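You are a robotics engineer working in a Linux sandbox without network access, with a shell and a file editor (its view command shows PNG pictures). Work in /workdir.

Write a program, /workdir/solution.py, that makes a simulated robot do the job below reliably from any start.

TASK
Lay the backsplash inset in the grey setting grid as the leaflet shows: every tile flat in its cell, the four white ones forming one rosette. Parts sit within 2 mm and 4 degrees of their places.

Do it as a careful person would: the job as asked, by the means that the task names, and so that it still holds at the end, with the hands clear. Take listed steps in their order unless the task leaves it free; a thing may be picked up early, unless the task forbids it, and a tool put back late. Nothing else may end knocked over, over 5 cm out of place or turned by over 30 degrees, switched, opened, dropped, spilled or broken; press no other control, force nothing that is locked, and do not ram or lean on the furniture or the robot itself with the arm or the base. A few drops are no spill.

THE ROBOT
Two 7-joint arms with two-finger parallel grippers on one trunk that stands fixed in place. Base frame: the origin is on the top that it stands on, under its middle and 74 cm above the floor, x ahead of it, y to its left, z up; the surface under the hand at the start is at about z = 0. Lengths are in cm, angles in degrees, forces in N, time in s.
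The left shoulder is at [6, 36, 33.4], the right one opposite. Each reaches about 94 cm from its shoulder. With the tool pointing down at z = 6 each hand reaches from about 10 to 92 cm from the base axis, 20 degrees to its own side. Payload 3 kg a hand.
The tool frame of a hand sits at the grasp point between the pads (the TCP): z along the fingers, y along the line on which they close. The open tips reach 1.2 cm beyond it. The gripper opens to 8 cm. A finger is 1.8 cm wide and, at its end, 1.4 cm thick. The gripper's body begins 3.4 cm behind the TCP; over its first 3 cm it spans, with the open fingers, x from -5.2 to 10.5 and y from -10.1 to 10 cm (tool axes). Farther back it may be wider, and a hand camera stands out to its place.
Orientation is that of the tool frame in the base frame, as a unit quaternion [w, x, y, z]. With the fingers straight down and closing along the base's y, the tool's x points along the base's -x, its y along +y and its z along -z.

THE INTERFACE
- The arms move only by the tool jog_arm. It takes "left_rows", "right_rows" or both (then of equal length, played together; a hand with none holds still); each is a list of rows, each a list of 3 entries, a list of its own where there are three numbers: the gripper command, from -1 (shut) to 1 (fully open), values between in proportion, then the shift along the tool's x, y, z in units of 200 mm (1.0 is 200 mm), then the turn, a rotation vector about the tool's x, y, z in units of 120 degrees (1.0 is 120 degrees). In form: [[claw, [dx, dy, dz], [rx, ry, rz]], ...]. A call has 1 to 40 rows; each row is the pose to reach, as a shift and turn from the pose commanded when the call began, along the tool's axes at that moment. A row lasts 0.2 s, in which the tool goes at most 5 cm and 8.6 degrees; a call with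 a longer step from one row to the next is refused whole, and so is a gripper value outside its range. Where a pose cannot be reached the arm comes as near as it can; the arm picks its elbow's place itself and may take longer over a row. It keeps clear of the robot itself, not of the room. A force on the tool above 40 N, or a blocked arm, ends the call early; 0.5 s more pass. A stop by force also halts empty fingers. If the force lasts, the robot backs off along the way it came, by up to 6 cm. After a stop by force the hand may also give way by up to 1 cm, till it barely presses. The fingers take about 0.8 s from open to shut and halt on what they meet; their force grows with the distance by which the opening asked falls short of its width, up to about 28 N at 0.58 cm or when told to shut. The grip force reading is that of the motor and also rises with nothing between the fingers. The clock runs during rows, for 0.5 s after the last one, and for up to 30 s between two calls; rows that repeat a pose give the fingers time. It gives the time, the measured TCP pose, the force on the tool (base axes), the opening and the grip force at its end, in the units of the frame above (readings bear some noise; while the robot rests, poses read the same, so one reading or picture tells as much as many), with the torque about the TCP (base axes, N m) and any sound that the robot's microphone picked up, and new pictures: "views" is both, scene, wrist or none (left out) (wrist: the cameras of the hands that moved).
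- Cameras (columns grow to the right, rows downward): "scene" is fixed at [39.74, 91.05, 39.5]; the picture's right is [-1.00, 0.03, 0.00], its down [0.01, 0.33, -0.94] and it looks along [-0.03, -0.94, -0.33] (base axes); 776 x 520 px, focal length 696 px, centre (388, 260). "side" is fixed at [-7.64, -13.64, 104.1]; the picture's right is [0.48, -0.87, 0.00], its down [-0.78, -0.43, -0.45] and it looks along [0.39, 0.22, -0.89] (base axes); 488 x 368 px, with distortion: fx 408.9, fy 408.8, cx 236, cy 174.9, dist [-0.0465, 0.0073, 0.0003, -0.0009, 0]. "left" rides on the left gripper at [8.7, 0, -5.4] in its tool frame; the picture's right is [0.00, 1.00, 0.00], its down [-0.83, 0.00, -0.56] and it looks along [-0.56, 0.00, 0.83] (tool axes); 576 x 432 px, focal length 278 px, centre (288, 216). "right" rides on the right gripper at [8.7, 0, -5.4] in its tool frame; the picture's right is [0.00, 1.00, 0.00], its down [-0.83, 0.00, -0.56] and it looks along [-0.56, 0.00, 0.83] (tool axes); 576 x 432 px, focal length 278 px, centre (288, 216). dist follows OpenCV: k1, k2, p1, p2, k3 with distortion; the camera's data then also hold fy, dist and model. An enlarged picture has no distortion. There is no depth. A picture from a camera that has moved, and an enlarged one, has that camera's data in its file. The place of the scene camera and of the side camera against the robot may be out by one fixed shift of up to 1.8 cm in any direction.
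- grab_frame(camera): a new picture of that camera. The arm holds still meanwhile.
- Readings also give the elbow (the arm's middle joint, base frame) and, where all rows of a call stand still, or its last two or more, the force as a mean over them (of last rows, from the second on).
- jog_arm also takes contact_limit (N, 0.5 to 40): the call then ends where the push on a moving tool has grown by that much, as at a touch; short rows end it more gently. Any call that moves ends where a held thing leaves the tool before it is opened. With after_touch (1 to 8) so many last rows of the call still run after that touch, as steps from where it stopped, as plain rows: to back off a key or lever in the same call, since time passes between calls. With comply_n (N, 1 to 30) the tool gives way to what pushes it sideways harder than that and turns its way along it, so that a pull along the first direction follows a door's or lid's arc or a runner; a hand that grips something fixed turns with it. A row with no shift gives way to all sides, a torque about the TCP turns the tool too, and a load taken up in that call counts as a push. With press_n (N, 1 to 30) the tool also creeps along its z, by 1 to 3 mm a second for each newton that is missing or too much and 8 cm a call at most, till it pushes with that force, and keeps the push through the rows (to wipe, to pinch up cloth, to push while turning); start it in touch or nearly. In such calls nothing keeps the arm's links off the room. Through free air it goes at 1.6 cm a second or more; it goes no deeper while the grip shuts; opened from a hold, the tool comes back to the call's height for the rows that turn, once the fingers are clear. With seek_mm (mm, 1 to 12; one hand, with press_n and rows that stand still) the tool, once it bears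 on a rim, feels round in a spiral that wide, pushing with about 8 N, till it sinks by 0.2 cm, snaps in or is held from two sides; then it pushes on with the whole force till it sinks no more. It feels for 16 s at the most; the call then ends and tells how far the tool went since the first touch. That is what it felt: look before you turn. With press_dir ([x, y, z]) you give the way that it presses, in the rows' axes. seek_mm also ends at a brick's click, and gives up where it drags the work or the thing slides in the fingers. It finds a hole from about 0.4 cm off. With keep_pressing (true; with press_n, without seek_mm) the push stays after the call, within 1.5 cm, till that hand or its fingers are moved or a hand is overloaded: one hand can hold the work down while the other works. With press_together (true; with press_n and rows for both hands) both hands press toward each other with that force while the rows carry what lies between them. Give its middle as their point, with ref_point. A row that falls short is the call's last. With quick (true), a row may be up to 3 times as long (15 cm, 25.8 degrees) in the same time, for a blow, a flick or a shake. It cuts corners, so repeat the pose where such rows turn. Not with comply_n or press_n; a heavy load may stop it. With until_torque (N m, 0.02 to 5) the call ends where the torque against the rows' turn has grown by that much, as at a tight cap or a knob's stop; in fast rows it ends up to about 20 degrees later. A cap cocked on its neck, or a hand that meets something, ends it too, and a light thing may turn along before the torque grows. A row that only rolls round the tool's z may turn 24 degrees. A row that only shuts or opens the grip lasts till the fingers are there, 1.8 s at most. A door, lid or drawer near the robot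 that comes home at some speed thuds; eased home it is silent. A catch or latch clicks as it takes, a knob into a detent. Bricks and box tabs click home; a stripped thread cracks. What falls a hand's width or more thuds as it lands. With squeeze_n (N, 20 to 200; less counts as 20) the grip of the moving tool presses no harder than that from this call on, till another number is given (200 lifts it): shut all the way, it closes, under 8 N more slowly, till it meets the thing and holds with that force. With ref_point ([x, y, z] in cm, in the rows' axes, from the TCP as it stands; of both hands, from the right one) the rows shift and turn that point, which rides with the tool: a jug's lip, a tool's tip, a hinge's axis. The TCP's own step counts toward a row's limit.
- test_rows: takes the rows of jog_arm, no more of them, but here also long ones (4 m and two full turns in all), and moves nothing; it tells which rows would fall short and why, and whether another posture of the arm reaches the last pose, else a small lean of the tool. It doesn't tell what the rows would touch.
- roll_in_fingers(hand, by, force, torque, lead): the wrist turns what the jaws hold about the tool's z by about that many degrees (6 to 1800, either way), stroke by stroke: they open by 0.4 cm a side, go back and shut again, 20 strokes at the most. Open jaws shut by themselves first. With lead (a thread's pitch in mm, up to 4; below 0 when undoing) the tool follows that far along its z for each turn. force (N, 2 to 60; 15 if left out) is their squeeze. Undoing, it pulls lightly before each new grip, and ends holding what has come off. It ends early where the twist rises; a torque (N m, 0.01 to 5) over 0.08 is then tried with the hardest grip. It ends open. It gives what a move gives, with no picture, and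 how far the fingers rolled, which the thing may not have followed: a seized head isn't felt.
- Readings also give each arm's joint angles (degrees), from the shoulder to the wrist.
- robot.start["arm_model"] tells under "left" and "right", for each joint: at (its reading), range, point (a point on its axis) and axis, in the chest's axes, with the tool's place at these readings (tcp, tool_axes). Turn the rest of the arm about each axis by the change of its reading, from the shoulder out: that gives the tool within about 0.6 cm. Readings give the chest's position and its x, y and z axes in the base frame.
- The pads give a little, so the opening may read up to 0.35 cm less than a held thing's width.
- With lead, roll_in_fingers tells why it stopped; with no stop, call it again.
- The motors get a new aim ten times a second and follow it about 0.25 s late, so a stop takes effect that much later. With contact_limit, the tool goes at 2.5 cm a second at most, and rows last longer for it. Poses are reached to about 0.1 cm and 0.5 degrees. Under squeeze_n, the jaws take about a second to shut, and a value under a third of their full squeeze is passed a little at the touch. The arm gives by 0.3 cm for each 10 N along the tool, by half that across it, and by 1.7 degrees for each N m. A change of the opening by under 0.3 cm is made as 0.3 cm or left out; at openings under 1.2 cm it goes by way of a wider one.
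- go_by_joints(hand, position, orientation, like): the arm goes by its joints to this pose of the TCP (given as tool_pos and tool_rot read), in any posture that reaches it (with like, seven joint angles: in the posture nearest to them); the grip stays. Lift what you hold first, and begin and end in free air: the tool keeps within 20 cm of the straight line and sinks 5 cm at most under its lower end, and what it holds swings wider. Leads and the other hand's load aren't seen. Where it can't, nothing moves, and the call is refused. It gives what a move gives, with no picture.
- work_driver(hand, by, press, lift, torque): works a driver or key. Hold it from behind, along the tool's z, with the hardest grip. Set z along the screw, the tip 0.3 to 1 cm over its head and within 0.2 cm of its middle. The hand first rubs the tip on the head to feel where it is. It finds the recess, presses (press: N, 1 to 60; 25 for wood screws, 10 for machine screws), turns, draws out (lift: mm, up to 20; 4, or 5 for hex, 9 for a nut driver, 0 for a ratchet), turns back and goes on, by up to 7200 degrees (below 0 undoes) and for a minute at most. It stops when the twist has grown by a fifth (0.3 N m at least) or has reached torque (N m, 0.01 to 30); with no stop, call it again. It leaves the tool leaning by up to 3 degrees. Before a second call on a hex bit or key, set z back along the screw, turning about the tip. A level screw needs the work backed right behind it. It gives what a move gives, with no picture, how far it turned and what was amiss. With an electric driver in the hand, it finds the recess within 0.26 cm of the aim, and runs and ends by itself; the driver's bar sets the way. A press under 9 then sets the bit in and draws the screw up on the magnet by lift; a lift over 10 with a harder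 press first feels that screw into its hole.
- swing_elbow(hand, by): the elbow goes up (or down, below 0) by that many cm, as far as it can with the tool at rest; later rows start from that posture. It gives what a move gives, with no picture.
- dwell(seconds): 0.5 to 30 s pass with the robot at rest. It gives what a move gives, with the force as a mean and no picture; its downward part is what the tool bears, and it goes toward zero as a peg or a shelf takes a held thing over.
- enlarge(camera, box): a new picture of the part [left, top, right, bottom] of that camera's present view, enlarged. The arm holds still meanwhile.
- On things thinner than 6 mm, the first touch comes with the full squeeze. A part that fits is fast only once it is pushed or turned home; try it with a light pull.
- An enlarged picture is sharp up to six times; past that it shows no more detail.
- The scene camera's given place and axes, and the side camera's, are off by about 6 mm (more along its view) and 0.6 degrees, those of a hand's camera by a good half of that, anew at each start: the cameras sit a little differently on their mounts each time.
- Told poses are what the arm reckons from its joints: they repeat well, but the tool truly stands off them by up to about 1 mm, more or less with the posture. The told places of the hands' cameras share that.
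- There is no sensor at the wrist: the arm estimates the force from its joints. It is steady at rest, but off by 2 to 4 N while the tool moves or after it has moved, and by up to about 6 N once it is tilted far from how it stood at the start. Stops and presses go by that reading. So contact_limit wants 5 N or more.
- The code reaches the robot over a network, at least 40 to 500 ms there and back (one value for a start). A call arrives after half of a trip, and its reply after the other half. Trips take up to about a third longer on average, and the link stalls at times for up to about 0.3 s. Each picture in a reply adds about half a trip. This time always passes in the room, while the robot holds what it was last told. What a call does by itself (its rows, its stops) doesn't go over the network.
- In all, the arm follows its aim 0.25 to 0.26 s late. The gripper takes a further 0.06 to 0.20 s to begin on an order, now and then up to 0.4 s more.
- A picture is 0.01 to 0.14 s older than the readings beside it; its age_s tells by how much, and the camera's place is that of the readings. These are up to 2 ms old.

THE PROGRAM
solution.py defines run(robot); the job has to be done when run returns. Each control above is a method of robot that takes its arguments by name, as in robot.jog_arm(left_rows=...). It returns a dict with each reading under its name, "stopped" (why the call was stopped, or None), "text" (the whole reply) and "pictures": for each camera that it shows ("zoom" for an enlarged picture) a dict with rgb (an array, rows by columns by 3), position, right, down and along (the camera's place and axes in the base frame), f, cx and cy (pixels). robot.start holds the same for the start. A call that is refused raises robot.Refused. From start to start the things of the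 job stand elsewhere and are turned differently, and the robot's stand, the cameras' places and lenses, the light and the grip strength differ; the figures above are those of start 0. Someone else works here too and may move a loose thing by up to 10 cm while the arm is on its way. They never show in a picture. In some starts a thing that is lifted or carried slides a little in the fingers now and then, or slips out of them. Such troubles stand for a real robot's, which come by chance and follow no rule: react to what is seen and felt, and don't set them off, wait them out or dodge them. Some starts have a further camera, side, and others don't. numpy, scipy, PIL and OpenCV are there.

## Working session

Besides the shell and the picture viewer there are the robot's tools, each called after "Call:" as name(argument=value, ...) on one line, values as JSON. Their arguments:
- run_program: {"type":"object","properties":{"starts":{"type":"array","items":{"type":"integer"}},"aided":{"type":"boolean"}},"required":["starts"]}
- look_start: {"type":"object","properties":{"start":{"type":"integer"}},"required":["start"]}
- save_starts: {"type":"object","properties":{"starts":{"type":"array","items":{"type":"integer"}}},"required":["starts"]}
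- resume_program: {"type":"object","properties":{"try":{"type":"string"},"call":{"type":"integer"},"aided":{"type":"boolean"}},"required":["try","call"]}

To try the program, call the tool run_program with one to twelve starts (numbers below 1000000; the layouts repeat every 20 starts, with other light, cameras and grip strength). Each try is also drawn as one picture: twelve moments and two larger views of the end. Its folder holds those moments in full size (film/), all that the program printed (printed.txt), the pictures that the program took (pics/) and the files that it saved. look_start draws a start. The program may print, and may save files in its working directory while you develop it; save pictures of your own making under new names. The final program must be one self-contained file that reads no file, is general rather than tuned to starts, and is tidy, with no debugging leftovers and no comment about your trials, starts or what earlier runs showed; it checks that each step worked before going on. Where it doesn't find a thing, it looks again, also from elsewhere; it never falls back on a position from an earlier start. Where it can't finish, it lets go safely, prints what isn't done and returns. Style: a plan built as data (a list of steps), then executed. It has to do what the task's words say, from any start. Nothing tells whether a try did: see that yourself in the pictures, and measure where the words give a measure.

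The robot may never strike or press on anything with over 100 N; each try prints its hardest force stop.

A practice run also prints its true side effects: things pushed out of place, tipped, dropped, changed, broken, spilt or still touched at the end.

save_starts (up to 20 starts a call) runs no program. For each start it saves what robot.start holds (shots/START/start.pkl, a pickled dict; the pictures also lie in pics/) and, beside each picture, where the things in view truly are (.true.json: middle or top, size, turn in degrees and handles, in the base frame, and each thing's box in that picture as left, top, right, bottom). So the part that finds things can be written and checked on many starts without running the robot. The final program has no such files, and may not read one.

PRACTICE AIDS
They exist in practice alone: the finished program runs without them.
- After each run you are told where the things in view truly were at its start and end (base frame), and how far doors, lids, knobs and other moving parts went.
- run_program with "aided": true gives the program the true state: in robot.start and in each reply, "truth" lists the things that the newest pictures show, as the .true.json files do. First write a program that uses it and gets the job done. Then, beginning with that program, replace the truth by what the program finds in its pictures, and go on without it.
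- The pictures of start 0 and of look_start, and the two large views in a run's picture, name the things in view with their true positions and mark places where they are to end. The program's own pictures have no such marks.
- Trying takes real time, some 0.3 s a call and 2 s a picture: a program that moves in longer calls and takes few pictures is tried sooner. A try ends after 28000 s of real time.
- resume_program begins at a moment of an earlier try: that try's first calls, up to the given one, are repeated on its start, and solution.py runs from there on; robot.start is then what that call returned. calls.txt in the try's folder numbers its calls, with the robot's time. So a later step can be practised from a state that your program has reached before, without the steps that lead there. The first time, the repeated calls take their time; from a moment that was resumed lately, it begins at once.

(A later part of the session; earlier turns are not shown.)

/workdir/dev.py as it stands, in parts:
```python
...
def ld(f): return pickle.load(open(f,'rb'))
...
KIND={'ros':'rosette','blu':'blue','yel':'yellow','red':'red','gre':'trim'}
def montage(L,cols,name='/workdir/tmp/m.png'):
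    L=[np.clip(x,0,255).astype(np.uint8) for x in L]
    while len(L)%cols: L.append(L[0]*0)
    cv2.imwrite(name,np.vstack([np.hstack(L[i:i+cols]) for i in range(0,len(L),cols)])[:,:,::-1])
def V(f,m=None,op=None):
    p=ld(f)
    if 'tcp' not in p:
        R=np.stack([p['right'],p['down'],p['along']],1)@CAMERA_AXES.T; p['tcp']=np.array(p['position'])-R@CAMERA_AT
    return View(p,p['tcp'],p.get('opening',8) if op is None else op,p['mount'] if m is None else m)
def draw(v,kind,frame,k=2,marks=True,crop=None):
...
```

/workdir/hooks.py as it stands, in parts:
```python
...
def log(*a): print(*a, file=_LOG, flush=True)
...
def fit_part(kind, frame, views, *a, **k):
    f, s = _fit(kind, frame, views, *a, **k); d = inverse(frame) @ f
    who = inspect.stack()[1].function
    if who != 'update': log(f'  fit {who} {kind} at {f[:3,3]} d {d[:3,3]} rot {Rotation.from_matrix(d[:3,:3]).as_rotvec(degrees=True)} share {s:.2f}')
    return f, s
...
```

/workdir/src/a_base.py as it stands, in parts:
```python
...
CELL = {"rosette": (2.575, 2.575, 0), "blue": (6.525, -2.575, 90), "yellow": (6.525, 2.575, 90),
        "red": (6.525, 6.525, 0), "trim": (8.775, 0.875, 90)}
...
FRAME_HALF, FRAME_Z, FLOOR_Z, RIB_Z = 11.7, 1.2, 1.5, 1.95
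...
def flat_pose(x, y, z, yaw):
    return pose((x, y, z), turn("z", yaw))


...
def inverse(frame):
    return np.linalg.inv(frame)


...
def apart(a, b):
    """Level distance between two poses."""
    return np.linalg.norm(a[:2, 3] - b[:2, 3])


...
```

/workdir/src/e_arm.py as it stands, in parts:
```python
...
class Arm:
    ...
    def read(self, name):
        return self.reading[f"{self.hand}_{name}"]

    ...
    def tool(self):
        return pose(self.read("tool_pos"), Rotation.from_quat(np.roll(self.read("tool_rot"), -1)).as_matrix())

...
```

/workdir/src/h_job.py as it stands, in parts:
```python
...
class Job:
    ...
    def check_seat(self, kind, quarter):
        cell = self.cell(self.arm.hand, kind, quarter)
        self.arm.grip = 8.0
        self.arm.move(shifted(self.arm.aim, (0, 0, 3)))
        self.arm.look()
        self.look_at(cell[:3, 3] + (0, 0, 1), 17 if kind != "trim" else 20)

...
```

```bash
cd /workdir; grep -v '^  pic' runs/018_start1/log.txt | cut -c1-260 | head -120
```

```text
    text left joints allow a turn about the tool's z of: [250.0, -210.0]
    text right joints allow a turn about the tool's z of: [210.0, -250.0]
7s get_bearings left
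    text left joints allow a turn about the tool's z of: [310.0, -120.0]
    text left joints allow a turn about the tool's z of: [300.0, -80.0]
    text left joints allow a turn about the tool's z of: [300.0, -80.0]
    text left joints allow a turn about the tool's z of: [260.0, -100.0]
    text left joints allow a turn about the tool's z of: [260.0, -100.0]
    text left joints allow a turn about the tool's z of: [290.0, -60.0]
    text left joints allow a turn about the tool's z of: [290.0, -60.0]
    text left joints allow a turn about the tool's z of: [300.0, -60.0]
    text left joints allow a turn about the tool's z of: [300.0, -60.0]
    text left joints allow a turn about the tool's z of: [360.0, -50.0]
    text left joints allow a turn about the tool's z of: [360.0, -50.0]
    text left joints allow a turn about the tool's z of: [310.0, -110.0]
    text left joints allow a turn about the tool's z of: [310.0, -110.0]
    text left joints allow a turn about the tool's z of: [210.0, -210.0]
    text left joints allow a turn about the tool's z of: [210.0, -210.0]
    text left joints allow a turn about the tool's z of: [130.0, -290.0]
    text left joints allow a turn about the tool's z of: [130.0, -290.0]
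40s get_bearings right
    text left joints allow a turn about the tool's z of: [310.0, -60.0]
    text left joints allow a turn about the tool's z of: [250.0, -120.0]
    text right joints allow a turn about the tool's z of: [120.0, -310.0]
    text right joints allow a turn about the tool's z of: [80.0, -250.0]
    text right joints allow a turn about the tool's z of: [80.0, -250.0]
    text right joints allow a turn about the tool's z of: [70.0, -260.0]
    text right joints allow a turn about the tool's z of: [70.0, -260.0]
    text right joints allow a turn about the tool's z of: [60.0, -290.0]
    text right joints allow a turn about the tool's z of: [60.0, -290.0]
    text right joints allow a turn about the tool's z of: [70.0, -300.0]
    text right joints allow a turn about the tool's z of: [70.0, -300.0]
    text right joints allow a turn about the tool's z of: [50.0, -350.0]
    text right joints allow a turn about the tool's z of: [50.0, -350.0]
    text right joints allow a turn about the tool's z of: [100.0, -310.0]
    text right joints allow a turn about the tool's z of: [100.0, -310.0]
    text right joints allow a turn about the tool's z of: [200.0, -220.0]
    text right joints allow a turn about the tool's z of: [200.0, -220.0]
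    text right joints allow a turn about the tool's z of: [230.0, -130.0]
    text right joints allow a turn about the tool's z of: [230.0, -130.0]
84s take_stock
  parts [('ros', [31.6, 29.6, -0.0]), ('ros', [14.4, 11.0, 0.0]), ('ros', [32.8, 20.5, -0.0]), ('ros', [21.1, 28.4, -0.0]), ('blu', [16.2, -19.0, -0.0]), ('blu', [33.4, -28.0, -0.0]), ('blu', [13.7, -3.7, 0.0]), ('blu', [21.0, -12.6, -0.0]), ('yel', [24.3, -19
84s lay rosette 0
84s pick right rosette [31.589 29.575 -0.002] yaw 177 hold [0.   0.   1.72] tilt 0 w 4.8 op 6.1
    text right joints allow a turn about the tool's z of: [250.0, -130.0]
    text right joints allow a turn about the tool's z of: [250.0, -130.0]
  fit pick rosette at [31.55  29.549 -0.002] d [0.037 0.028 0.001] rot [-0.     0.     0.009] share 1.00
    text right joints allow a turn about the tool's z of: [250.0, -130.0]
  play t=98.0 pick goal [31.55  29.549  1.718] at [31.67 29.59  1.69] F [2.0, -1.7, 1.0] op 6.11 q [35, 65, 43, 83, -51, 53, -83] stop: None
    text right joints allow a turn about the tool's z of: [250.0, -130.0]
    text right joints allow a turn about the tool's z of: [250.0, -130.0]
    text right joints allow a turn about the tool's z of: [250.0, -130.0]
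  fit measure_hold rosette at [31.503 29.602 -0.001] d [0.05  0.003 0.001] rot [-0. -0.  0.] share 0.97
    text right joints allow a turn about the tool's z of: [250.0, -130.0]
102s put [36.761  6.465  1.57 ] yaw 0.1 tilt 0.0
    text right joints allow a turn about the tool's z of: [100.0, -310.0]
    text right joints allow a turn about the tool's z of: [100.0, -310.0]
    text right joints allow a turn about the tool's z of: [100.0, -310.0]
  play t=111.6 settle goal [36.487  6.485  3.782] at [36.6   6.46  3.82] F [0.4, 0.1, 0.4] op 4.69 q [35, 30, 17, 130, -22, 23, 70] stop: None
    text right joints allow a turn about the tool's z of: [100.0, -310.0]
  play t=113.0 settle goal [36.471  6.492  3.233] at [36.65  6.49  3.27] F [4.5, -0.3, 0.8] op 4.69 q [35, 30, 16, 130, -22, 23, 70] stop: None
    text right joints allow a turn about the tool's z of: [100.0, -310.0]
    text right joints allow a turn about the tool's z of: [100.0, -310.0]
    text right joints allow a turn about the tool's z of: [100.0, -310.0]
    text right joints allow a turn about the tool's z of: [100.0, -300.0]
    text right joints allow a turn about the tool's z of: [100.0, -300.0]
    text right joints allow a turn about the tool's z of: [80.0, -290.0]
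    text right joints allow a turn about the tool's z of: [80.0, -290.0]
121s lay rosette 1
  unreachable right [([43.0, 6.0, 12.0], -94, 53), ([14.0, 11.0, 7.0], 81, 39), ([14.0, 11.0, 7.0], 81, 39), ([14.0, 11.0, 2.0], 81, 40), ([14.0, 11.0, 6.0], 81, 40), ([32.0, 6.0, 6.0], -104, 41), ([32.0, 6.0, 3.0], -104, 42)] 40 right hand would fall short: r
  unreachable right [([43.0, 6.0, 12.0], -94, 53), ([27.0, 0.0, 7.0], -105, 37), ([14.0, 11.0, 7.0], 81, 39), ([14.0, 11.0, 7.0], 81, 39), ([14.0, 11.0, 2.0], 81, 40), ([14.0, 11.0, 6.0], 81, 40), ([32.0, 6.0, 6.0], -104, 41), ([32.0, 6.0, 3.0], -104, 42)] 40 
  unreachable right [([43.0, 6.0, 12.0], -94, 53), ([27.0, 0.0, 7.0], 101, 33), ([14.0, 11.0, 7.0], 81, 39), ([14.0, 11.0, 7.0], 81, 39), ([14.0, 11.0, 2.0], 81, 40), ([14.0, 11.0, 6.0], 81, 40), ([32.0, 6.0, 6.0], -104, 41), ([32.0, 6.0, 3.0], -104, 42)] 40 r
  unreachable right [([43.0, 6.0, 12.0], -94, 53), ([33.0, 21.0, 7.0], 70, 54), ([33.0, 21.0, 7.0], 70, 54), ([33.0, 21.0, 2.0], 70, 55), ([33.0, 21.0, 6.0], 70, 54), ([32.0, 6.0, 6.0], 76, 41), ([32.0, 6.0, 3.0], 76, 42)] 35 right hand would fall short: row 3
  unreachable right [([43.0, 6.0, 12.0], -94, 53), ([27.0, 0.0, 7.0], -105, 37), ([33.0, 21.0, 7.0], 70, 54), ([33.0, 21.0, 7.0], 70, 54), ([33.0, 21.0, 2.0], 70, 55), ([33.0, 21.0, 6.0], 70, 54), ([32.0, 6.0, 6.0], 76, 41), ([32.0, 6.0, 3.0], 76, 42)] 40 righ
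  unreachable right [([43.0, 6.0, 12.0], -94, 53), ([27.0, 0.0, 7.0], 75, 33), ([33.0, 21.0, 7.0], 70, 54), ([33.0, 21.0, 7.0], 70, 54), ([33.0, 21.0, 2.0], 70, 55), ([33.0, 21.0, 6.0], 70, 54), ([32.0, 6.0, 6.0], 76, 41), ([32.0, 6.0, 3.0], 76, 42)] 40 right 
121s pick right rosette [32.814 20.541 -0.001] yaw -1 hold [0.   0.   1.72] tilt 0 w 4.8 op 6.1
    text right joints allow a turn about the tool's z of: [80.0, -310.0]
    text right joints allow a turn about the tool's z of: [80.0, -310.0]
  fit pick rosette at [32.845 20.547 -0.001] d [ 0.006 -0.031  0.   ] rot [-0.    -0.     0.072] share 0.93
    text right joints allow a turn about the tool's z of: [80.0, -310.0]
  play t=132.1 pick goal [32.845 20.547  1.719] at [32.94 20.6   1.75] F [2.2, -0.6, -0.1] op 6.07 q [48, 44, 16, 107, -21, 32, 79] stop: None
    text right joints allow a turn about the tool's z of: [80.0, -310.0]
    text right joints allow a turn about the tool's z of: [80.0, -310.0]
    text right joints allow a turn about the tool's z of: [80.0, -310.0]
  fit measure_hold rosette at [32.892 20.599 -0.001] d [ 0.005 -0.046  0.   ] rot [-0.  0.  0.] share 1.00
    text right joints allow a turn about the tool's z of: [80.0, -310.0]
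136s put [31.611  6.458  1.57 ] yaw 90.1 tilt 0.0
    text right joints allow a turn about the tool's z of: [100.0, -310.0]
    text right joints allow a turn about the tool's z of: [100.0, -310.0]
    text right joints allow a turn about the tool's z of: [100.0, -310.0]
  play t=142.5 settle goal [31.547  6.479  3.861] at [31.61  6.46  3.85] F [1.8, -0.2, -0.3] op 4.69 q [40, 27, 16, 136, -21, 20, 74] stop: None
    text right joints allow a turn about the tool's z of: [100.0, -310.0]
  play t=144.6 settle goal [31.596  6.469  3.332] at [31.69  6.48  3.39] F [5.2, -1.4, 1.9] op 4.69 q [40, 27, 15, 135, -21, 19, 74] stop: None
    text right joints allow a turn about the tool's z of: [100.0, -310.0]
    text right joints allow a turn about the tool's z of: [100.0, -310.0]
    text right joints allow a turn about the tool's z of: [100.0, -310.0]
    text right joints allow a turn about the tool's z of: [60.0, -310.0]
    text right joints allow a turn about the tool's z of: [60.0, -310.0]
    text right joints allow a turn about the tool's z of: [80.0, -290.0]
    text right joints allow a turn about the tool's z of: [80.0, -290.0]
153s lay rosette 2
  unreachable right [([38.0, 6.0, 12.0], -98, 49), ([14.0, 11.0, 7.0], 81, 39), ([14.0, 11.0, 7.0], 81, 39), ([14.0, 11.0, 2.0], 81, 40), ([14.0, 11.0, 6.0], 81, 40), ([32.0, 1.0, 6.0], -10, 37), ([32.0, 1.0, 3.0], -10, 38)] 40 right hand would fall short: row
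  unreachable right [([38.0, 6.0, 12.0], -98, 49), ([27.0, 0.0, 7.0], -105, 37), ([14.0, 11.0, 7.0], 81, 39), ([14.0, 11.0, 7.0], 81, 39), ([14.0, 11.0, 2.0], 81, 40), ([14.0, 11.0, 6.0], 81, 40), ([32.0, 1.0, 6.0], -10, 37), ([32.0, 1.0, 3.0], -10, 38)] 40 ri
  unreachable right [([38.0, 6.0, 12.0], -98, 49), ([27.0, 0.0, 7.0], 101, 33), ([14.0, 11.0, 7.0], 81, 39), ([14.0, 11.0, 7.0], 81, 39), ([14.0, 11.0, 2.0], 81, 40), ([14.0, 11.0, 6.0], 81, 40), ([32.0, 1.0, 6.0], -10, 37), ([32.0, 1.0, 3.0], -10, 38)] 40 rig
153s shift rosette [14.449 10.967  0.002] [31.617  1.308  1.5  ] yaw -179.9 tilt 0.0
  unreachable right [([38.0, 6.0, 12.0], -98, 49), ([14.0, 11.0, 7.0], 81, 39), ([14.0, 11.0, 7.0], 81, 39), ([14.0, 11.0, 2.0], 81, 40), ([14.0, 11.0, 5.0], 81, 40), ([15.0, 12.0, 5.0], 101, 41), ([15.0, 12.0, 2.0], 101, 41)] 38 right hand would fall short: r
  unreachable right [([38.0, 6.0, 12.0], -98, 49), ([27.0, 0.0, 7.0], -105, 37), ([14.0, 11.0, 7.0], 81, 39), ([14.0, 11.0, 7.0], 81, 39), ([14.0, 11.0, 2.0], 81, 40), ([14.0, 11.0, 5.0], 81, 40), ([15.0, 12.0, 5.0], 101, 41), ([15.0, 12.0, 2.0], 101, 41)] 40 
  unreachable right [([38.0, 6.0, 12.0], -98, 49), ([27.0, 0.0, 7.0], 101, 33), ([14.0, 11.0, 7.0], 81, 39), ([14.0, 11.0, 7.0], 81, 39), ([14.0, 11.0, 2.0], 81, 40), ([14.0, 11.0, 5.0], 81, 40), ([15.0, 12.0, 5.0], 101, 41), ([15.0, 12.0, 2.0], 101, 41)] 40 r
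  unreachable right [([38.0, 6.0, 12.0], -98, 49), ([14.0, 11.0, 7.0], 81, 39), ([14.0, 11.0, 7.0], 81, 39), ([14.0, 11.0, 2.0], 81, 40), ([14.0, 11.0, 5.0], 81, 40), ([15.0, 12.0, 5.0], 56, 41), ([15.0, 12.0, 2.0], 56, 41)] 39 right hand would fall short: row
  unreachable right [([38.0, 6.0, 12.0], -98, 49), ([27.0, 0.0, 7.0], -105, 37), ([14.0, 11.0, 7.0], 81, 39), ([14.0, 11.0, 7.0], 81, 39), ([14.0, 11.0, 2.0], 81, 40), ([14.0, 11.0, 5.0], 81, 40), ([15.0, 12.0, 5.0], 56, 41), ([15.0, 12.0, 2.0], 56, 41)] 40 ri
  unreachable right [([38.0, 6.0, 12.0], -98, 49), ([27.0, 0.0, 7.0], 101, 33), ([14.0, 11.0, 7.0], 81, 39), ([14.0, 11.0, 7.0], 81, 39), ([14.0, 11.0, 2.0], 81, 40), ([14.0, 11.0, 5.0], 81, 40), ([15.0, 12.0, 5.0], 56, 41), ([15.0, 12.0, 2.0], 56, 41)] 40 rig
  unreachable right [([38.0, 6.0, 12.0], -98, 49), ([14.0, 11.0, 7.0], 80, 39), ([14.0, 11.0, 7.0], 80, 39), ([14.0, 11.0, 2.0], 80, 40), ([14.0, 11.0, 5.0], 80, 39), ([14.0, 11.0, 5.0], 100, 40), ([14.0, 11.0, 2.0], 100, 41)] 38 right hand would fall short: r
  unreachable right [([38.0, 6.0, 12.0], -98, 49), ([27.0, 0.0, 7.0], -105, 37), ([14.0, 11.0, 7.0], 80, 39), ([14.0, 11.0, 7.0], 80, 39), ([14.0, 11.0, 2.0], 80, 40), ([14.0, 11.0, 5.0], 80, 39), ([14.0, 11.0, 5.0], 100, 40), ([14.0, 11.0, 2.0], 100, 41)] 40 
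  unreachable right [([38.0, 6.0, 12.0], -98, 49), ([27.0, 0.0, 7.0], 101, 33), ([14.0, 11.0, 7.0], 80, 39), ([14.0, 11.0, 7.0], 80, 39), ([14.0, 11.0, 2.0], 80, 40), ([14.0, 11.0, 5.0], 80, 39), ([14.0, 11.0, 5.0], 100, 40), ([14.0, 11.0, 2.0], 100, 41)] 40 r
  unreachable right [([38.0, 6.0, 12.0], -98, 49), ([14.0, 11.0, 7.0], 80, 39), ([14.0, 11.0, 7.0], 80, 39), ([14.0, 11.0, 2.0], 80, 40), ([14.0, 11.0, 5.0], 80, 39), ([14.0, 12.0, 5.0], 55, 40), ([14.0, 12.0, 2.0], 55, 41)] 39 right hand would fall short: row
  unreachable right [([38.0, 6.0, 12.0], -98, 49), ([27.0, 0.0, 7.0], -105, 37), ([14.0, 11.0, 7.0], 80, 39), ([14.0, 11.0, 7.0], 80, 39), ([14.0, 11.0, 2.0], 80, 40), ([14.0, 11.0, 5.0], 80, 39), ([14.0, 12.0, 5.0], 55, 40), ([14.0, 12.0, 2.0], 55, 41)] 40 ri
  unreachable right [([38.0, 6.0, 12.0], -98, 49), ([27.0, 0.0, 7.0], 101, 33), ([14.0, 11.0, 7.0], 80, 39), ([14.0, 11.0, 7.0], 80, 39), ([14.0, 11.0, 2.0], 80, 40), ([14.0, 11.0, 5.0], 80, 39), ([14.0, 12.0, 5.0], 55, 40), ([14.0, 12.0, 2.0], 55, 41)] 40 rig
  unreachable right [([38.0, 6.0, 12.0], -98, 49), ([15.0, 11.0, 7.0], 82, 40), ([15.0, 11.0, 7.0], 82, 40), ([15.0, 11.0, 2.0], 82, 41), ([15.0, 11.0, 5.0], 82, 40), ([16.0, 13.0, 5.0], 101, 41), ([16.0, 13.0, 2.0], 101, 42)] 38 right hand would fall short: r
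  unreachable right [([38.0, 6.0, 12.0], -98, 49), ([27.0, 0.0, 7.0], -105, 37), ([15.0, 11.0, 7.0], 82, 40), ([15.0, 11.0, 7.0], 82, 40), ([15.0, 11.0, 2.0], 82, 41), ([15.0, 11.0, 5.0], 82, 40), ([16.0, 13.0, 5.0], 101, 41), ([16.0, 13.0, 2.0], 101, 42)] 40 
  unreachable right [([38.0, 6.0, 12.0], -98, 49), ([27.0, 0.0, 7.0], 101, 33), ([15.0, 11.0, 7.0], 82, 40), ([15.0, 11.0, 7.0], 82, 40), ([15.0, 11.0, 2.0], 82, 41), ([15.0, 11.0, 5.0], 82, 40), ([16.0, 13.0, 5.0], 101, 41), ([16.0, 13.0, 2.0], 101, 42)] 40 r
```

View /workdir/runs/018_start1/film.png

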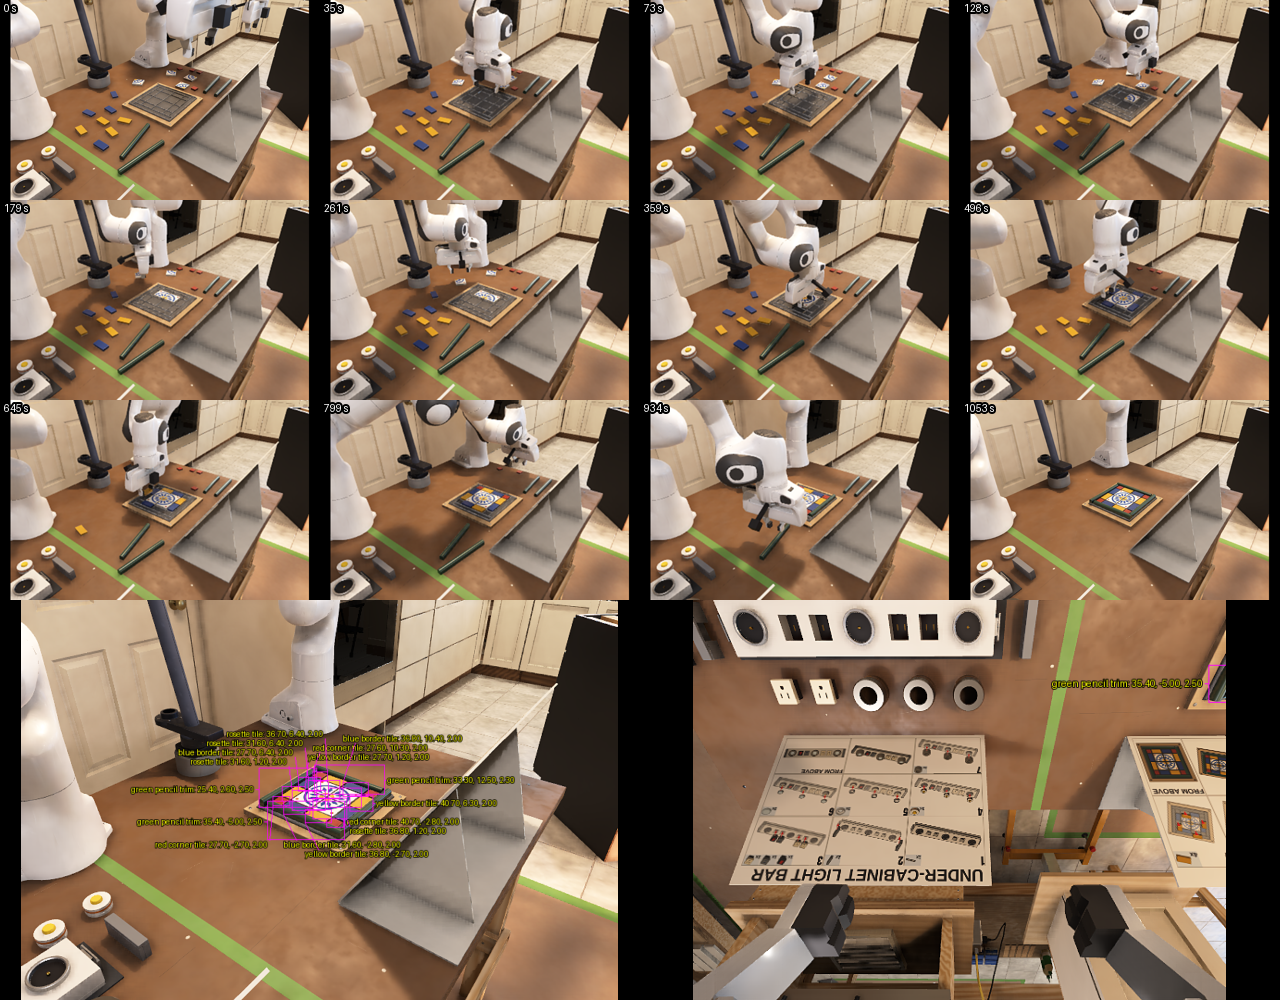

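```bash
cd /workdir && cat > lg.sh <<'E'
#!/bin/bash
# compact log
grep -v -e '^  pic' -e 'joints allow' -e unreachable -e '  parts' -e 'play.*stop: None' runs/$1/log.txt | sed -E 's/ +/ /g; s/\[ /[/g; s/([0-9]\.[0-9][0-9])[0-9]/\1/g; s/ rot \[-?0\. -?0\./ rot [/; s/; the commanded.*//' | cut -c1-${2:-170}
E
chmod +x lg.sh; cat runs/018_start*/log.txt | grep unreachable | sed -E 's/.*\)\] [0-9]+ //; s/[0-9]+(\.[0-9]+)?/N/g' | cut -c1-200 | sort | uniq -c | sort -rn | head -12; grep unreachable runs/018_start1/log.txt | sed -n '1p;4p' | cut -c1-700; ./lg.sh 018_start1 | sed -n '14,62p'
```

```text
      7 right hand would fall short: row N, N, N, N, N, N, N, N, N, N, N, N (row N: joint N at its end (N is at the shoulder); short by N cm and N degrees; another posture of the arm reaches the last pose)
      7 right hand would fall short: row N, N, N, N, N, N, N, N, N, N, N (row N: joint N at its end (N is at the shoulder); short by N cm and N degrees; another posture of the arm reaches the last pose)
      6 right hand would fall short: row N, N (row N: joint N at its end (N is at the shoulder); short by N cm and N degrees; another posture of the arm reaches the last pose)
      5 left hand would fall short: row N, N (row N: joint N at its end (N is at the shoulder); short by N cm and N degrees; another posture of the arm reaches the last pose)
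      4 right hand would fall short: row N, N, N, N, N, N, N (row N: the arm would meet the robot's body; short by N cm and N degrees; another posture of the arm reaches the last pose)
      3 right hand would fall short: row N, N, N, N, N, N, N, N, N, N, N, N, N, N, N, N (row N: joint N at its end (N is at the shoulder); short by N cm and N degrees; another posture of the arm reaches the l
      3 right hand would fall short: row N, N, N, N, N, N, N, N, N, N, N, N, N, N, N (row N: joint N at its end (N is at the shoulder); short by N cm and N degrees; another posture of the arm reaches the last
      3 left hand would fall short: row N, N, N, N, N, N, N, N, N, N, N, N, N, N, N, N, N, N (row N: joint N at its end (N is at the shoulder); short by N cm and N degrees; another posture of the arm reaches 
      3 left hand would fall short: row N, N, N, N, N, N, N, N, N, N, N, N, N, N, N (row N: the arm would meet the other arm; short by N cm and N degrees; another posture of the arm reaches the last pose)
      3 left hand would fall short: row N, N, N, N, N, N, N, N, N (row N: the arm would meet the other arm; short by N cm and N degrees; another posture of the arm reaches the last pose)
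      2 right hand would fall short: row N, N, N, N, N, N, N, N, N, N, N (row N: the arm would meet the robot's body; short by N cm and N degrees; another posture of the arm reaches the last pose)
      2 right hand would fall short: row N, N, N, N, N, N, N, N, N, N (row N: the arm would meet the robot's body; short by N cm and N degrees; another posture of the arm reaches the last pose)
  unreachable right [([43.0, 6.0, 12.0], -94, 53), ([14.0, 11.0, 7.0], 81, 39), ([14.0, 11.0, 7.0], 81, 39), ([14.0, 11.0, 2.0], 81, 40), ([14.0, 11.0, 6.0], 81, 40), ([32.0, 6.0, 6.0], -104, 41), ([32.0, 6.0, 3.0], -104, 42)] 40 right hand would fall short: row 18, 19, 20, 21, 22, 23, 24, 25 (row 18: joint 7 at its end (1 is at the shoulder); short by 0.2 cm and 76.0 degrees; another posture of the arm reaches the last pose)
  unreachable right [([43.0, 6.0, 12.0], -94, 53), ([33.0, 21.0, 7.0], 70, 54), ([33.0, 21.0, 7.0], 70, 54), ([33.0, 21.0, 2.0], 70, 55), ([33.0, 21.0, 6.0], 70, 54), ([32.0, 6.0, 6.0], 76, 41), ([32.0, 6.0, 3.0], 76, 42)] 35 right hand would fall short: row 34, 35 (row 34: joint 7 at its end (1 is at the shoulder); short by 0.7 cm and 65.0 degrees; another posture of the arm reaches the last pose)
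153s lay rosette 2
153s shift rosette [14.44 10.96 0.00] [31.61 1.30 1.5 ] yaw -179.9 tilt 0.0
153s pick right rosette [14.44 10.96 0.00] yaw 26 hold [0. 0.95 1.62] tilt 0 w 4.8 op 6.1
 fit pick rosette at [14.44 11.03 0.00] d [-0.06 0.02 -0. ] rot [ -0.03] share 1.00
 fit measure_hold rosette at [14.41 11.09 0.00] d [-0.00 -0. -0. ] rot [ -0.] share 1.00
176s put [15. 12. 0.1] yaw -45.0 tilt 0.0
186s pick right rosette [14.97 12.05 0. ] yaw 135 hold [0. 0. 1.72] tilt 0 w 4.8 op 6.1
 fit pick rosette at [14.91 12.02 0. ] d [-0.01 -0.06 0. ] rot [ 0.36] share 0.93
 fit measure_hold rosette at [14.94 12.12 0. ] d [-0.05 -0.00 0. ] rot [ 0.] share 1.00
201s put [31.61 1.30 2.11] yaw -179.9 tilt 0.0
 play t=201.6 travel goal [31.62 1.30 5.51 ] at [14.95 12.09 4.17] F [1.5, 0.2, 0.9] op 0.0 q [33, 33, 40, 134, -49, 28, -22] stop: stopped in row 1 (right hand): the hel
 TROUBLE in put: the right arm stopped: stopped in row 1 (right hand): the held thing left the tool
202s recover
204s look_round [14.95 12.09 4.17]
211s pick right rosette [21.14 28.42 0. ] yaw 121 hold [0. 0. 1.72] tilt 0 w 4.8 op 6.1
 fit pick rosette at [21.09 28.46 0. ] d [0.02 -0.05 0. ] rot [ 0.08] share 0.93
 TROUBLE in pick: there is no room to take the rosette part
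221s recover
224s look_round [21.22 28.38 6.72]
231s pick right rosette [21.17 28.44 -0. ] yaw 121 hold [0. 0. 1.72] tilt 0 w 4.8 op 6.1
 fit pick rosette at [21.10 28.46 0. ] d [0.04 -0.05 0. ] rot [ -0.06] share 0.95
 TROUBLE in pick: there is no room to take the rosette part
241s recover
244s look_round [21.23 28.38 6.73]
251s pick right rosette [15.08 11.85 -0. ] yaw 138 hold [0. 0. 1.72] tilt 0 w 4.8 op 6.1
 fit pick rosette at [15.03 11.88 0. ] d [-0.05 -0.01 0. ] rot [ -0.07] share 0.93
 fit measure_hold rosette at [15.02 11.91 -0. ] d [-0.02 -0.00 -0. ] rot [ 0.] share 0.97
270s put [31.61 1.30 2.11] yaw -179.9 tilt 0.0
288s lay rosette 3
288s shift rosette [21.17 28.44 -0. ] [36.76 1.31 1.5 ] yaw -89.9 tilt 0.0
288s pick right rosette [21.17 28.44 -0. ] yaw 121 hold [0. 0.37 1.66] tilt 18 w 4.8 op 6.1
 fit pick rosette at [21.09 28.50 0. ] d [0.03 -0.09 0.00] rot [ -0.06] share 0.93
 TROUBLE in pick: the fingers closed to 0.0 cm on the rosette part
 TROUBLE in shift: the fingers closed to 0.0 cm on the rosette part
303s recover
305s look_round [21.37 28.12 1.71]
314s shift rosette [13.54 24.38 -0. ] [36.76 1.31 1.5 ] yaw -89.9 tilt 0.0
314s pick right rosette [13.54 24.38 -0. ] yaw 123 hold [0. 1.32 1.66] tilt 18 w 4.8 op 6.1
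 fit pick rosette at [13.45 24.45 0. ] d [0.04 -0.11 0.00] rot [ -0.03] share 1.00
 fit measure_hold rosette at [13.42 24.61 0.00] d [0.00 -0.15 0.00] rot [ 0.] share 0.96
330s put [17. 24. 0.1] yaw -135.0 tilt 0.0
340s pick right rosette [17.01 24.00 0. ] yaw 135 hold [0. 0. 1.72] tilt 0 w 4.8 op 6.1
 fit pick rosette at [17.15 23.86 0.00] d [-0.00 0.19 0.00] rot [ 0.03] share 0.93
 fit measure_hold rosette at [17.16 23.91 0. ] d [0.00 -0.02 0. ] rot [ 0.] share 0.93
351s put [36.76 1.31 2.11] yaw -89.9 tilt 0.0
367s lay blue 0
380s pick left blue [33.35 -28.01 -0.00] yaw -90 hold [0. 0. 1.72] tilt 0 w 4.8 op 6.1
 fit pick blue at [33.36 -28.04 -0.00] d [0.00 -0.03 -0.00] rot [ 0.37] share 1.00
 fit measure_hold blue at [33.41 -28.01 -0.00] d [0. 0.02 -0.00] rot [ -0.] share 1.00
```

```bash
cd /workdir && ./lg.sh 018_start1 150 | sed -n '/lay trim 0/,$p'; grep unreachable runs/018_start*/log.txt | grep -v 'joint 7' | sed -E 's/row [0-9, ]+\(/(/; s/\.0//g; s/; another.*//; s/runs.018_//; s/log.txt: *unreachable//' | cut -c1-330 | awk 'NR%3==1' | head -12
```

```text
896s lay trim 0
896s pick right trim [46.76 -23.77 0.00] yaw 82 hold [0. 0. 1.82] tilt 0 w 1.4 op 2.7
 fit pick trim at [46.78 -23.72 0.00] d [0.05 -0.00 -0. ] rot [ -0.26] share 0.92
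 fit measure_hold trim at [46.82 -23.73 0.00] d [-0.00 0.00 0. ] rot [ -0.00] share 0.67
911s put [42.96 4.77 2.01] yaw 90.1 tilt 0.0
928s lay trim 1
928s pick right trim [40.59 -19.78 -0. ] yaw 102 hold [0. 0. 1.82] tilt 0 w 1.4 op 2.7
 fit pick trim at [40.56 -19.74 -0.00] d [0.04 0.01 -0.00] rot [ -0.18] share 0.81
 fit measure_hold trim at [40.64 -19.73 -0.00] d [-0.00 0.00 -0. ] rot [ -0.00] share 0.62
 play t=942.8 pick goal [40.56 -19.74 3.82 ] at [40.61 -19.8 3.81] F [2.8, -0.7, -0.7] op 0.0 q [-18, 21, 32, 153, -52, 14, -38] stop: stopped in row 
 TROUBLE in pick: the right arm stopped: stopped in row 2 (right hand): the held thing left the tool
943s recover
945s look_round [40.61 -19.8 3.81]
950s pick right trim [40.59 -19.69 -0.00] yaw 101 hold [1.5 0. 1.82] tilt 0 w 1.4 op 2.7
 fit pick trim at [40.56 -19.74 -0. ] d [-0.04 0.04 0. ] rot [ -0.16] share 0.81
 fit measure_hold trim at [40.58 -19.74 -0.00] d [-0.00 0.01 -0. ] rot [ -0.00] share 0.59
965s put [33.30 12.66 2.01] yaw -179.9 tilt 0.0
981s lay trim 2
981s pick right trim [43.04 29.61 -0.00] yaw 94 hold [-1.5 0. 1.82] tilt 0 w 1.4 op 2.7
 fit pick trim at [43.02 29.79 -0.00] d [0.18 0.00 -0. ] rot [ -0.18] share 0.44
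 fit measure_hold trim at [43.08 29.89 -0.00] d [0.09 0.00 0. ] rot [ -0.00] share 0.45
996s put [25.41 3.00 2.01] yaw 90.1 tilt 0.0
1012s lay trim 3
1012s pick right trim [48.50 30.03 -0.00] yaw 91 hold [-1.5 0. 1.82] tilt 0 w 1.4 op 2.7
 fit pick trim at [48.47 30.19 -0.00] d [0.15 0.03 0.00] rot [ -0.09] share 0.56
 fit measure_hold trim at [48.52 30.27 -0.00] d [0.08 0.00 0. ] rot [ -0.] share 0.50
1025s put [35.07 -4.88 2.01] yaw -179.9 tilt 0.0
start1/ right [([43, 6, 12], -94, 53), ([27, 0, 7], -105, 37), ([14, 11, 7], 81, 39), ([14, 11, 7], 81, 39), ([14, 11, 2], 81, 40), ([14, 11, 6], 81, 40), ([32, 6, 6], -104, 41), ([32, 6, 3], -104, 42)] 40 right hand would fall short: (row 20: the arm would meet the robot's body; short by 0.2 cm and 72 degrees
start1/ right [([16, 13, 6], -79, 41), ([27, 0, 6], 120, 34), ([15, 12, 7], 101, 40), ([15, 12, 7], 101, 40), ([15, 12, 2], 101, 41), ([15, 12, 6], 101, 41), ([32, 1, 6], -10, 37), ([32, 1, 3], -10, 38)] 40 right hand would fall short: (row 19: the arm would meet the robot's body; short by 0.1 cm and 26 degrees
start1/ right [([21, 15, 23], -89, 51), ([27, 0, 7], 123, 33), ([15, 12, 7], 104, 40), ([15, 12, 7], 104, 40), ([15, 12, 2], 104, 41), ([15, 12, 6], 104, 40), ([32, 1, 6], -10, 37), ([32, 1, 3], -10, 38)] 40 right hand would fall short: (row 19: the arm would meet the robot's body; short by 0.2 cm and 34 degrees
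start1/ right [([27, 32, 23], -88, 68), ([27, 0, 7], -75, 40), ([15, 12, 7], 104, 40), ([15, 12, 7], 104, 40), ([15, 12, 2], 104, 41), ([15, 12, 6], 104, 40), ([32, 1, 6], -10, 37), ([32, 1, 3], -10, 38)] 40 right hand would fall short: (row 24: the arm would meet the robot's body; short by 0.1 cm and 54 degrees
start1/ left [([24, -19, 6], -66, 50), ([19, -16, 23], -89, 41), ([19, -16, 23], -89, 41)] 8 left hand would fall short: (row 6: the arm would meet the other arm; short by 0.5 cm and 1 degrees; no clear posture reaches the last pose from here; it does with the tool turned by [-14, -4, -3] degrees about the base axes)
start1/ left [([34, 1, 12], 96, 41), ([22, -27, 7], -73, 57), ([22, -27, 7], -73, 57), ([22, -27, 2], -73, 57), ([22, -27, 6], -73, 57), ([37, -3, 6], -84, 41), ([37, -3, 4], -84, 42)] 40 left hand would fall short: (row 26: the arm would meet the other arm; short by 0.4 cm and 111 degrees
start1/ left [([34, 1, 12], 96, 41), ([27, 0, 7], 105, 37), ([22, -27, 7], -73, 57), ([22, -27, 7], -73, 57), ([22, -27, 2], -73, 57), ([22, -27, 6], -73, 57), ([37, -3, 6], 96, 41), ([37, -3, 4], 96, 42)] 40 left hand would fall short: (row 20: the arm would meet the robot's body; short by 0.7 cm and 256 degrees
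start1/ left [([34, 1, 12], 96, 41), ([23, -27, 7], -74, 57), ([23, -27, 7], -74, 57), ([23, -27, 2], -74, 58), ([23, -27, 5], -74, 57), ([22, -26, 5], -14, 56), ([22, -26, 2], -14, 57)] 40 left hand would fall short: (row 26: the arm would meet the other arm; short by 0.4 cm and 109 degrees
start1/ left [([34, 1, 12], 96, 41), ([27, 0, 7], 105, 37), ([22, -27, 7], -73, 57), ([22, -27, 7], -73, 57), ([22, -27, 2], -73, 57), ([22, -27, 5], -73, 57), ([21, -27, 5], -58, 56), ([21, -27, 2], -58, 57)] 38 left hand would fall short: (row 30: the arm would meet the robot's body; short by 0.7 cm and 256 degrees
start1/ right [([32, -12, 34], -88, 34), ([28, 38, 7], 62, 69), ([28, 38, 7], 62, 69), ([28, 38, 2], 62, 69), ([28, 38, 6], 62, 69), ([28, 10, 6], -20, 43), ([28, 10, 4], -20, 43)] 40 right hand would fall short: (row 23: the arm would meet the other arm; short by 1 cm and 142 degrees
start1/ right [([32, -12, 34], -88, 34), ([28, 38, 7], 62, 69), ([28, 38, 7], 62, 69), ([28, 38, 2], 62, 69), ([28, 38, 6], 62, 69), ([28, 10, 6], 70, 43), ([28, 10, 4], 70, 43)] 36 right hand would fall short: (row 24: the arm would meet the other arm; short by 1 cm and 142 degrees
start1/ right [([32, -12, 34], -88, 34), ([28, 38, 7], 62, 69), ([28, 38, 7], 62, 69), ([28, 38, 2], 62, 69), ([28, 38, 6], 62, 69), ([28, 10, 6], -110, 43), ([28, 10, 4], -110, 43)] 40 right hand would fall short: (row 19: the arm would meet the other arm; short by 1 cm and 142 degrees
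```

```bash
cd /workdir && cat > t_seat.py <<'E'
exec(open('dev.py').read())
run=sys.argv[1]
fs=sorted(glob.glob(f'runs/{run}/v*check_seat.pkl'))
for a,b in zip(fs[::2],fs[1::2]):
    p=ld(b); kind,q=p['step']; x,y,yaw=CELL[kind]
    cell=p['grid']@flat_pose(0,0,0,90*q)@flat_pose(x,y,FLOOR_Z,yaw)
    vs=[V(a),V(b)]
    T=[t for t in (p['truth'] or []) if KIND[t['name'][:3]]==kind and np.linalg.norm(np.array(t['centre'][:2])-cell[:2,3])<2]
    out=f'{kind[:3]}{q} '
    for views in (vs[:1],vs[1:],vs):
        f,s=fit_part(kind,cell,views,(0.3,0.3,0.3,5,5 if kind!='trim' else 1.5,3),(0.35,0.2,0.12),0.6); d=inverse(cell)@f
        r=Rotation.from_matrix(d[:3,:3]).as_rotvec(degrees=True)
        out+='[%5.2f %5.2f %5.2f|%5.1f %5.1f %5.1f|%.2f] '%(*d[:3,3],*r,s)
    print(out,[(t['foot_top_z'],t['tilt']) for t in T])
E
python3 t_seat.py 018_start1
```

```text
ros0 [-0.00  0.02 -0.06| -0.0   0.1   0.1|1.00] [ 0.01  0.00 -0.07| -0.4  -0.6   0.1|1.00] [ 0.00  0.01 -0.06|  0.0  -0.0   0.1|1.00]  [([1.5, 2.5], 0)]
ros1 [ 0.00 -0.02 -0.04| -0.2  -0.1   0.1|1.00] [-0.01  0.01 -0.08| -0.6   0.0  -0.0|1.00] [-0.01  0.00 -0.01| -0.3   0.1   0.0|1.00]  [([1.5, 2.5], 0)]
ros2 [-0.02 -0.02 -0.05| -0.0   0.3  -0.1|1.00] [ 0.03  0.00 -0.05| -0.1   0.7  -0.1|1.00] [ 0.03 -0.01  0.01| -0.2   0.2  -0.1|0.99]  [([1.5, 2.5], 0)]
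ros3 [ 0.04 -0.06 -0.04|  0.1   0.3   0.4|0.93] [ 0.02  0.01 -0.04|  0.2   0.7   0.4|1.00] [ 0.02 -0.00  0.03|  0.2   0.8   0.3|0.97]  [([1.5, 2.5], 0)]
blu0 [ 0.05 -0.00 -0.03| -0.2   0.1  -0.1|0.83] [ 0.02 -0.02  0.19|  0.2   0.5  -0.1|0.83] [ 0.05 -0.01 -0.03|  1.0   0.2  -0.2|0.64]  []
blu1 [-0.04  0.16  0.15| -0.2   0.1   0.1|0.94] [-0.05 -0.02  0.10|  0.3   0.1   0.9|0.29] [-0.07  0.04  0.31|  1.3   0.4   0.3|0.61]  [([1.5, 2.5], 0)]
blu2 [ 0.03  0.14  0.11|  0.1   0.4   0.1|0.72] [ 0.07  0.08 -0.08|  0.0  -0.3  -0.4|0.79] [ 0.05  0.07  0.02| -0.3   1.1  -0.5|0.81]  [([1.5, 2.5], 0)]
blu3 [ 0.00 -0.02  0.01|  0.0   0.0  -0.2|0.69] [ 0.00 -0.06  0.33|  0.3   0.2  -0.2|0.83] [ 0.17 -0.05  0.27|  0.3  -1.8  -0.3|0.67]  [([1.5, 2.5], 0)]
yel0 [-0.02 -0.02  0.10| -0.3  -0.5   0.2|0.33] [ 0.03 -0.03  0.32|  0.2   0.6   0.7|0.81] [ 0.07 -0.02  0.19|  0.4  -0.5   0.6|0.63]  [([1.5, 2.5], 0)]
yel1 [ 0.06 -0.02  0.08|  0.1  -0.3   0.3|0.62] [ 0.06 -0.01  0.17|  0.1   0.2   0.6|0.57] [ 0.07 -0.02  0.11| -0.0  -0.9   0.2|0.60]  []
yel2 [-0.01  0.29  0.06| -0.3   0.3   0.1|0.94] [ 0.01 -0.06  0.19|  0.5   0.3   0.0|0.57] [ 0.06 -0.03  0.48|  0.5   0.3   0.2|0.64]  [([1.5, 2.5], 0)]
yel3 [-0.00 -0.04 -0.04|  0.1  -0.6  -0.4|0.89] [ 0.03 -0.04  0.32| -0.4   0.2  -0.2|1.00] [ 0.00 -0.01  0.01|  0.1  -0.6  -0.4|0.67]  [([1.5, 2.5], 0)]
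red0 [-0.00  0.00  0.06|  0.0   0.3   0.1|0.56] [ 0.03  0.04  0.19| -0.2   0.2   0.1|0.50] [ 0.02  0.10  0.20|  0.0   0.4   0.0|0.67]  []
red1 [-0.14  0.07  0.05| -0.2  -0.1  -0.1|0.78] [-0.01  0.04  0.05| -0.2  -0.1  -0.4|0.83] [-0.03  0.05 -0.07| -0.0   1.2  -0.4|0.75]  [([1.5, 2.5], 0)]
red2 [-0.03  0.01 -0.02| -0.1   0.3  -0.3|0.83] [ 0.00  0.07  0.13|  0.0  -0.0  -0.1|0.67] [-0.01  0.08  0.08| -0.1   0.2   0.2|0.56]  [([1.5, 2.5], 0)]
red3 [ 0.07  0.06  0.09|  0.0   0.1   0.1|1.00] [ 0.06 -0.05  0.11|  0.2  -0.1  -0.2|0.72] [ 0.07 -0.05  0.10|  0.2  -0.6   0.1|0.85]  [([1.5, 2.5], 0)]
tri0 [-0.14  0.08  0.18| -0.5   0.7   1.2|0.65] [-0.12  0.03  0.25| -0.1   0.2  -0.1|0.81] [-0.13  0.01  0.30| -0.3   0.6   0.4|0.67]  []
tri1 [-0.09  0.06  0.16| -0.1   0.9  -0.1|0.82] [-0.16 -0.09  0.27|  0.1  -0.1   0.1|0.73] [-0.10  0.06  0.28| -0.0   1.6  -0.3|0.78]  [([1.5, 3.1], 0)]
tri2 [ 0.19 -0.09  0.02|  0.5  -0.9   0.6|0.65] [ 0.30 -0.08  0.11|  0.3  -0.3   1.2|0.78] [ 0.29 -0.08  0.19|  0.6  -1.7   1.1|0.71]  [([1.5, 3.5], 2)]
tri3 [ 0.24 -0.07  0.22|  0.2  -1.7  -0.1|0.79] [ 0.22 -0.18 -0.17|  1.0  -0.0  -0.3|0.89] [ 0.31 -0.14  0.05|  0.7  -0.1  -0.4|0.70]  [([1.5, 3.5], 2)]
```

```bash
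cd /workdir && ls runs/018_start1/*.pkl | tail -24 | sed 's/.*\///' | tr '\n' ' '; python3 - <<'E'
exec(open('dev.py').read())
fs=sorted(glob.glob('runs/018_start1/v*.pkl'))
L=[]
for f in fs[-10:-7]+fs[-5:-2]:
    p=ld(f); v=V(f)
    if 'hold' in f: fr=v.tool@inverse(p['held'][1])
    else: fr=min([x[1] for x in p['parts'] if x[0]=='trim' and not x[2]],key=lambda x:apart(x,v.tool))
    L.append(draw(v,'trim',fr,2)[:,576-300:576+300])
montage([L[i] for i in (0,1,2)],3)
E
```

```text
v128_check_seat.pkl v129_pick.pkl v130_pick.pkl v131_check_hold.pkl v132_check_seat.pkl v133_check_seat.pkl v134_pick.pkl v135_pick.pkl v136_look_round.pkl v137_pick.pkl v138_pick.pkl v139_check_hold.pkl v140_check_seat.pkl v141_check_seat.pkl v142_pick.pkl v143_pick.pkl v144_check_hold.pkl v145_check_seat.pkl v146_check_seat.pkl v147_pick.pkl v148_pick.pkl v149_check_hold.pkl v150_check_seat.pkl v151_check_seat.pkl 
```

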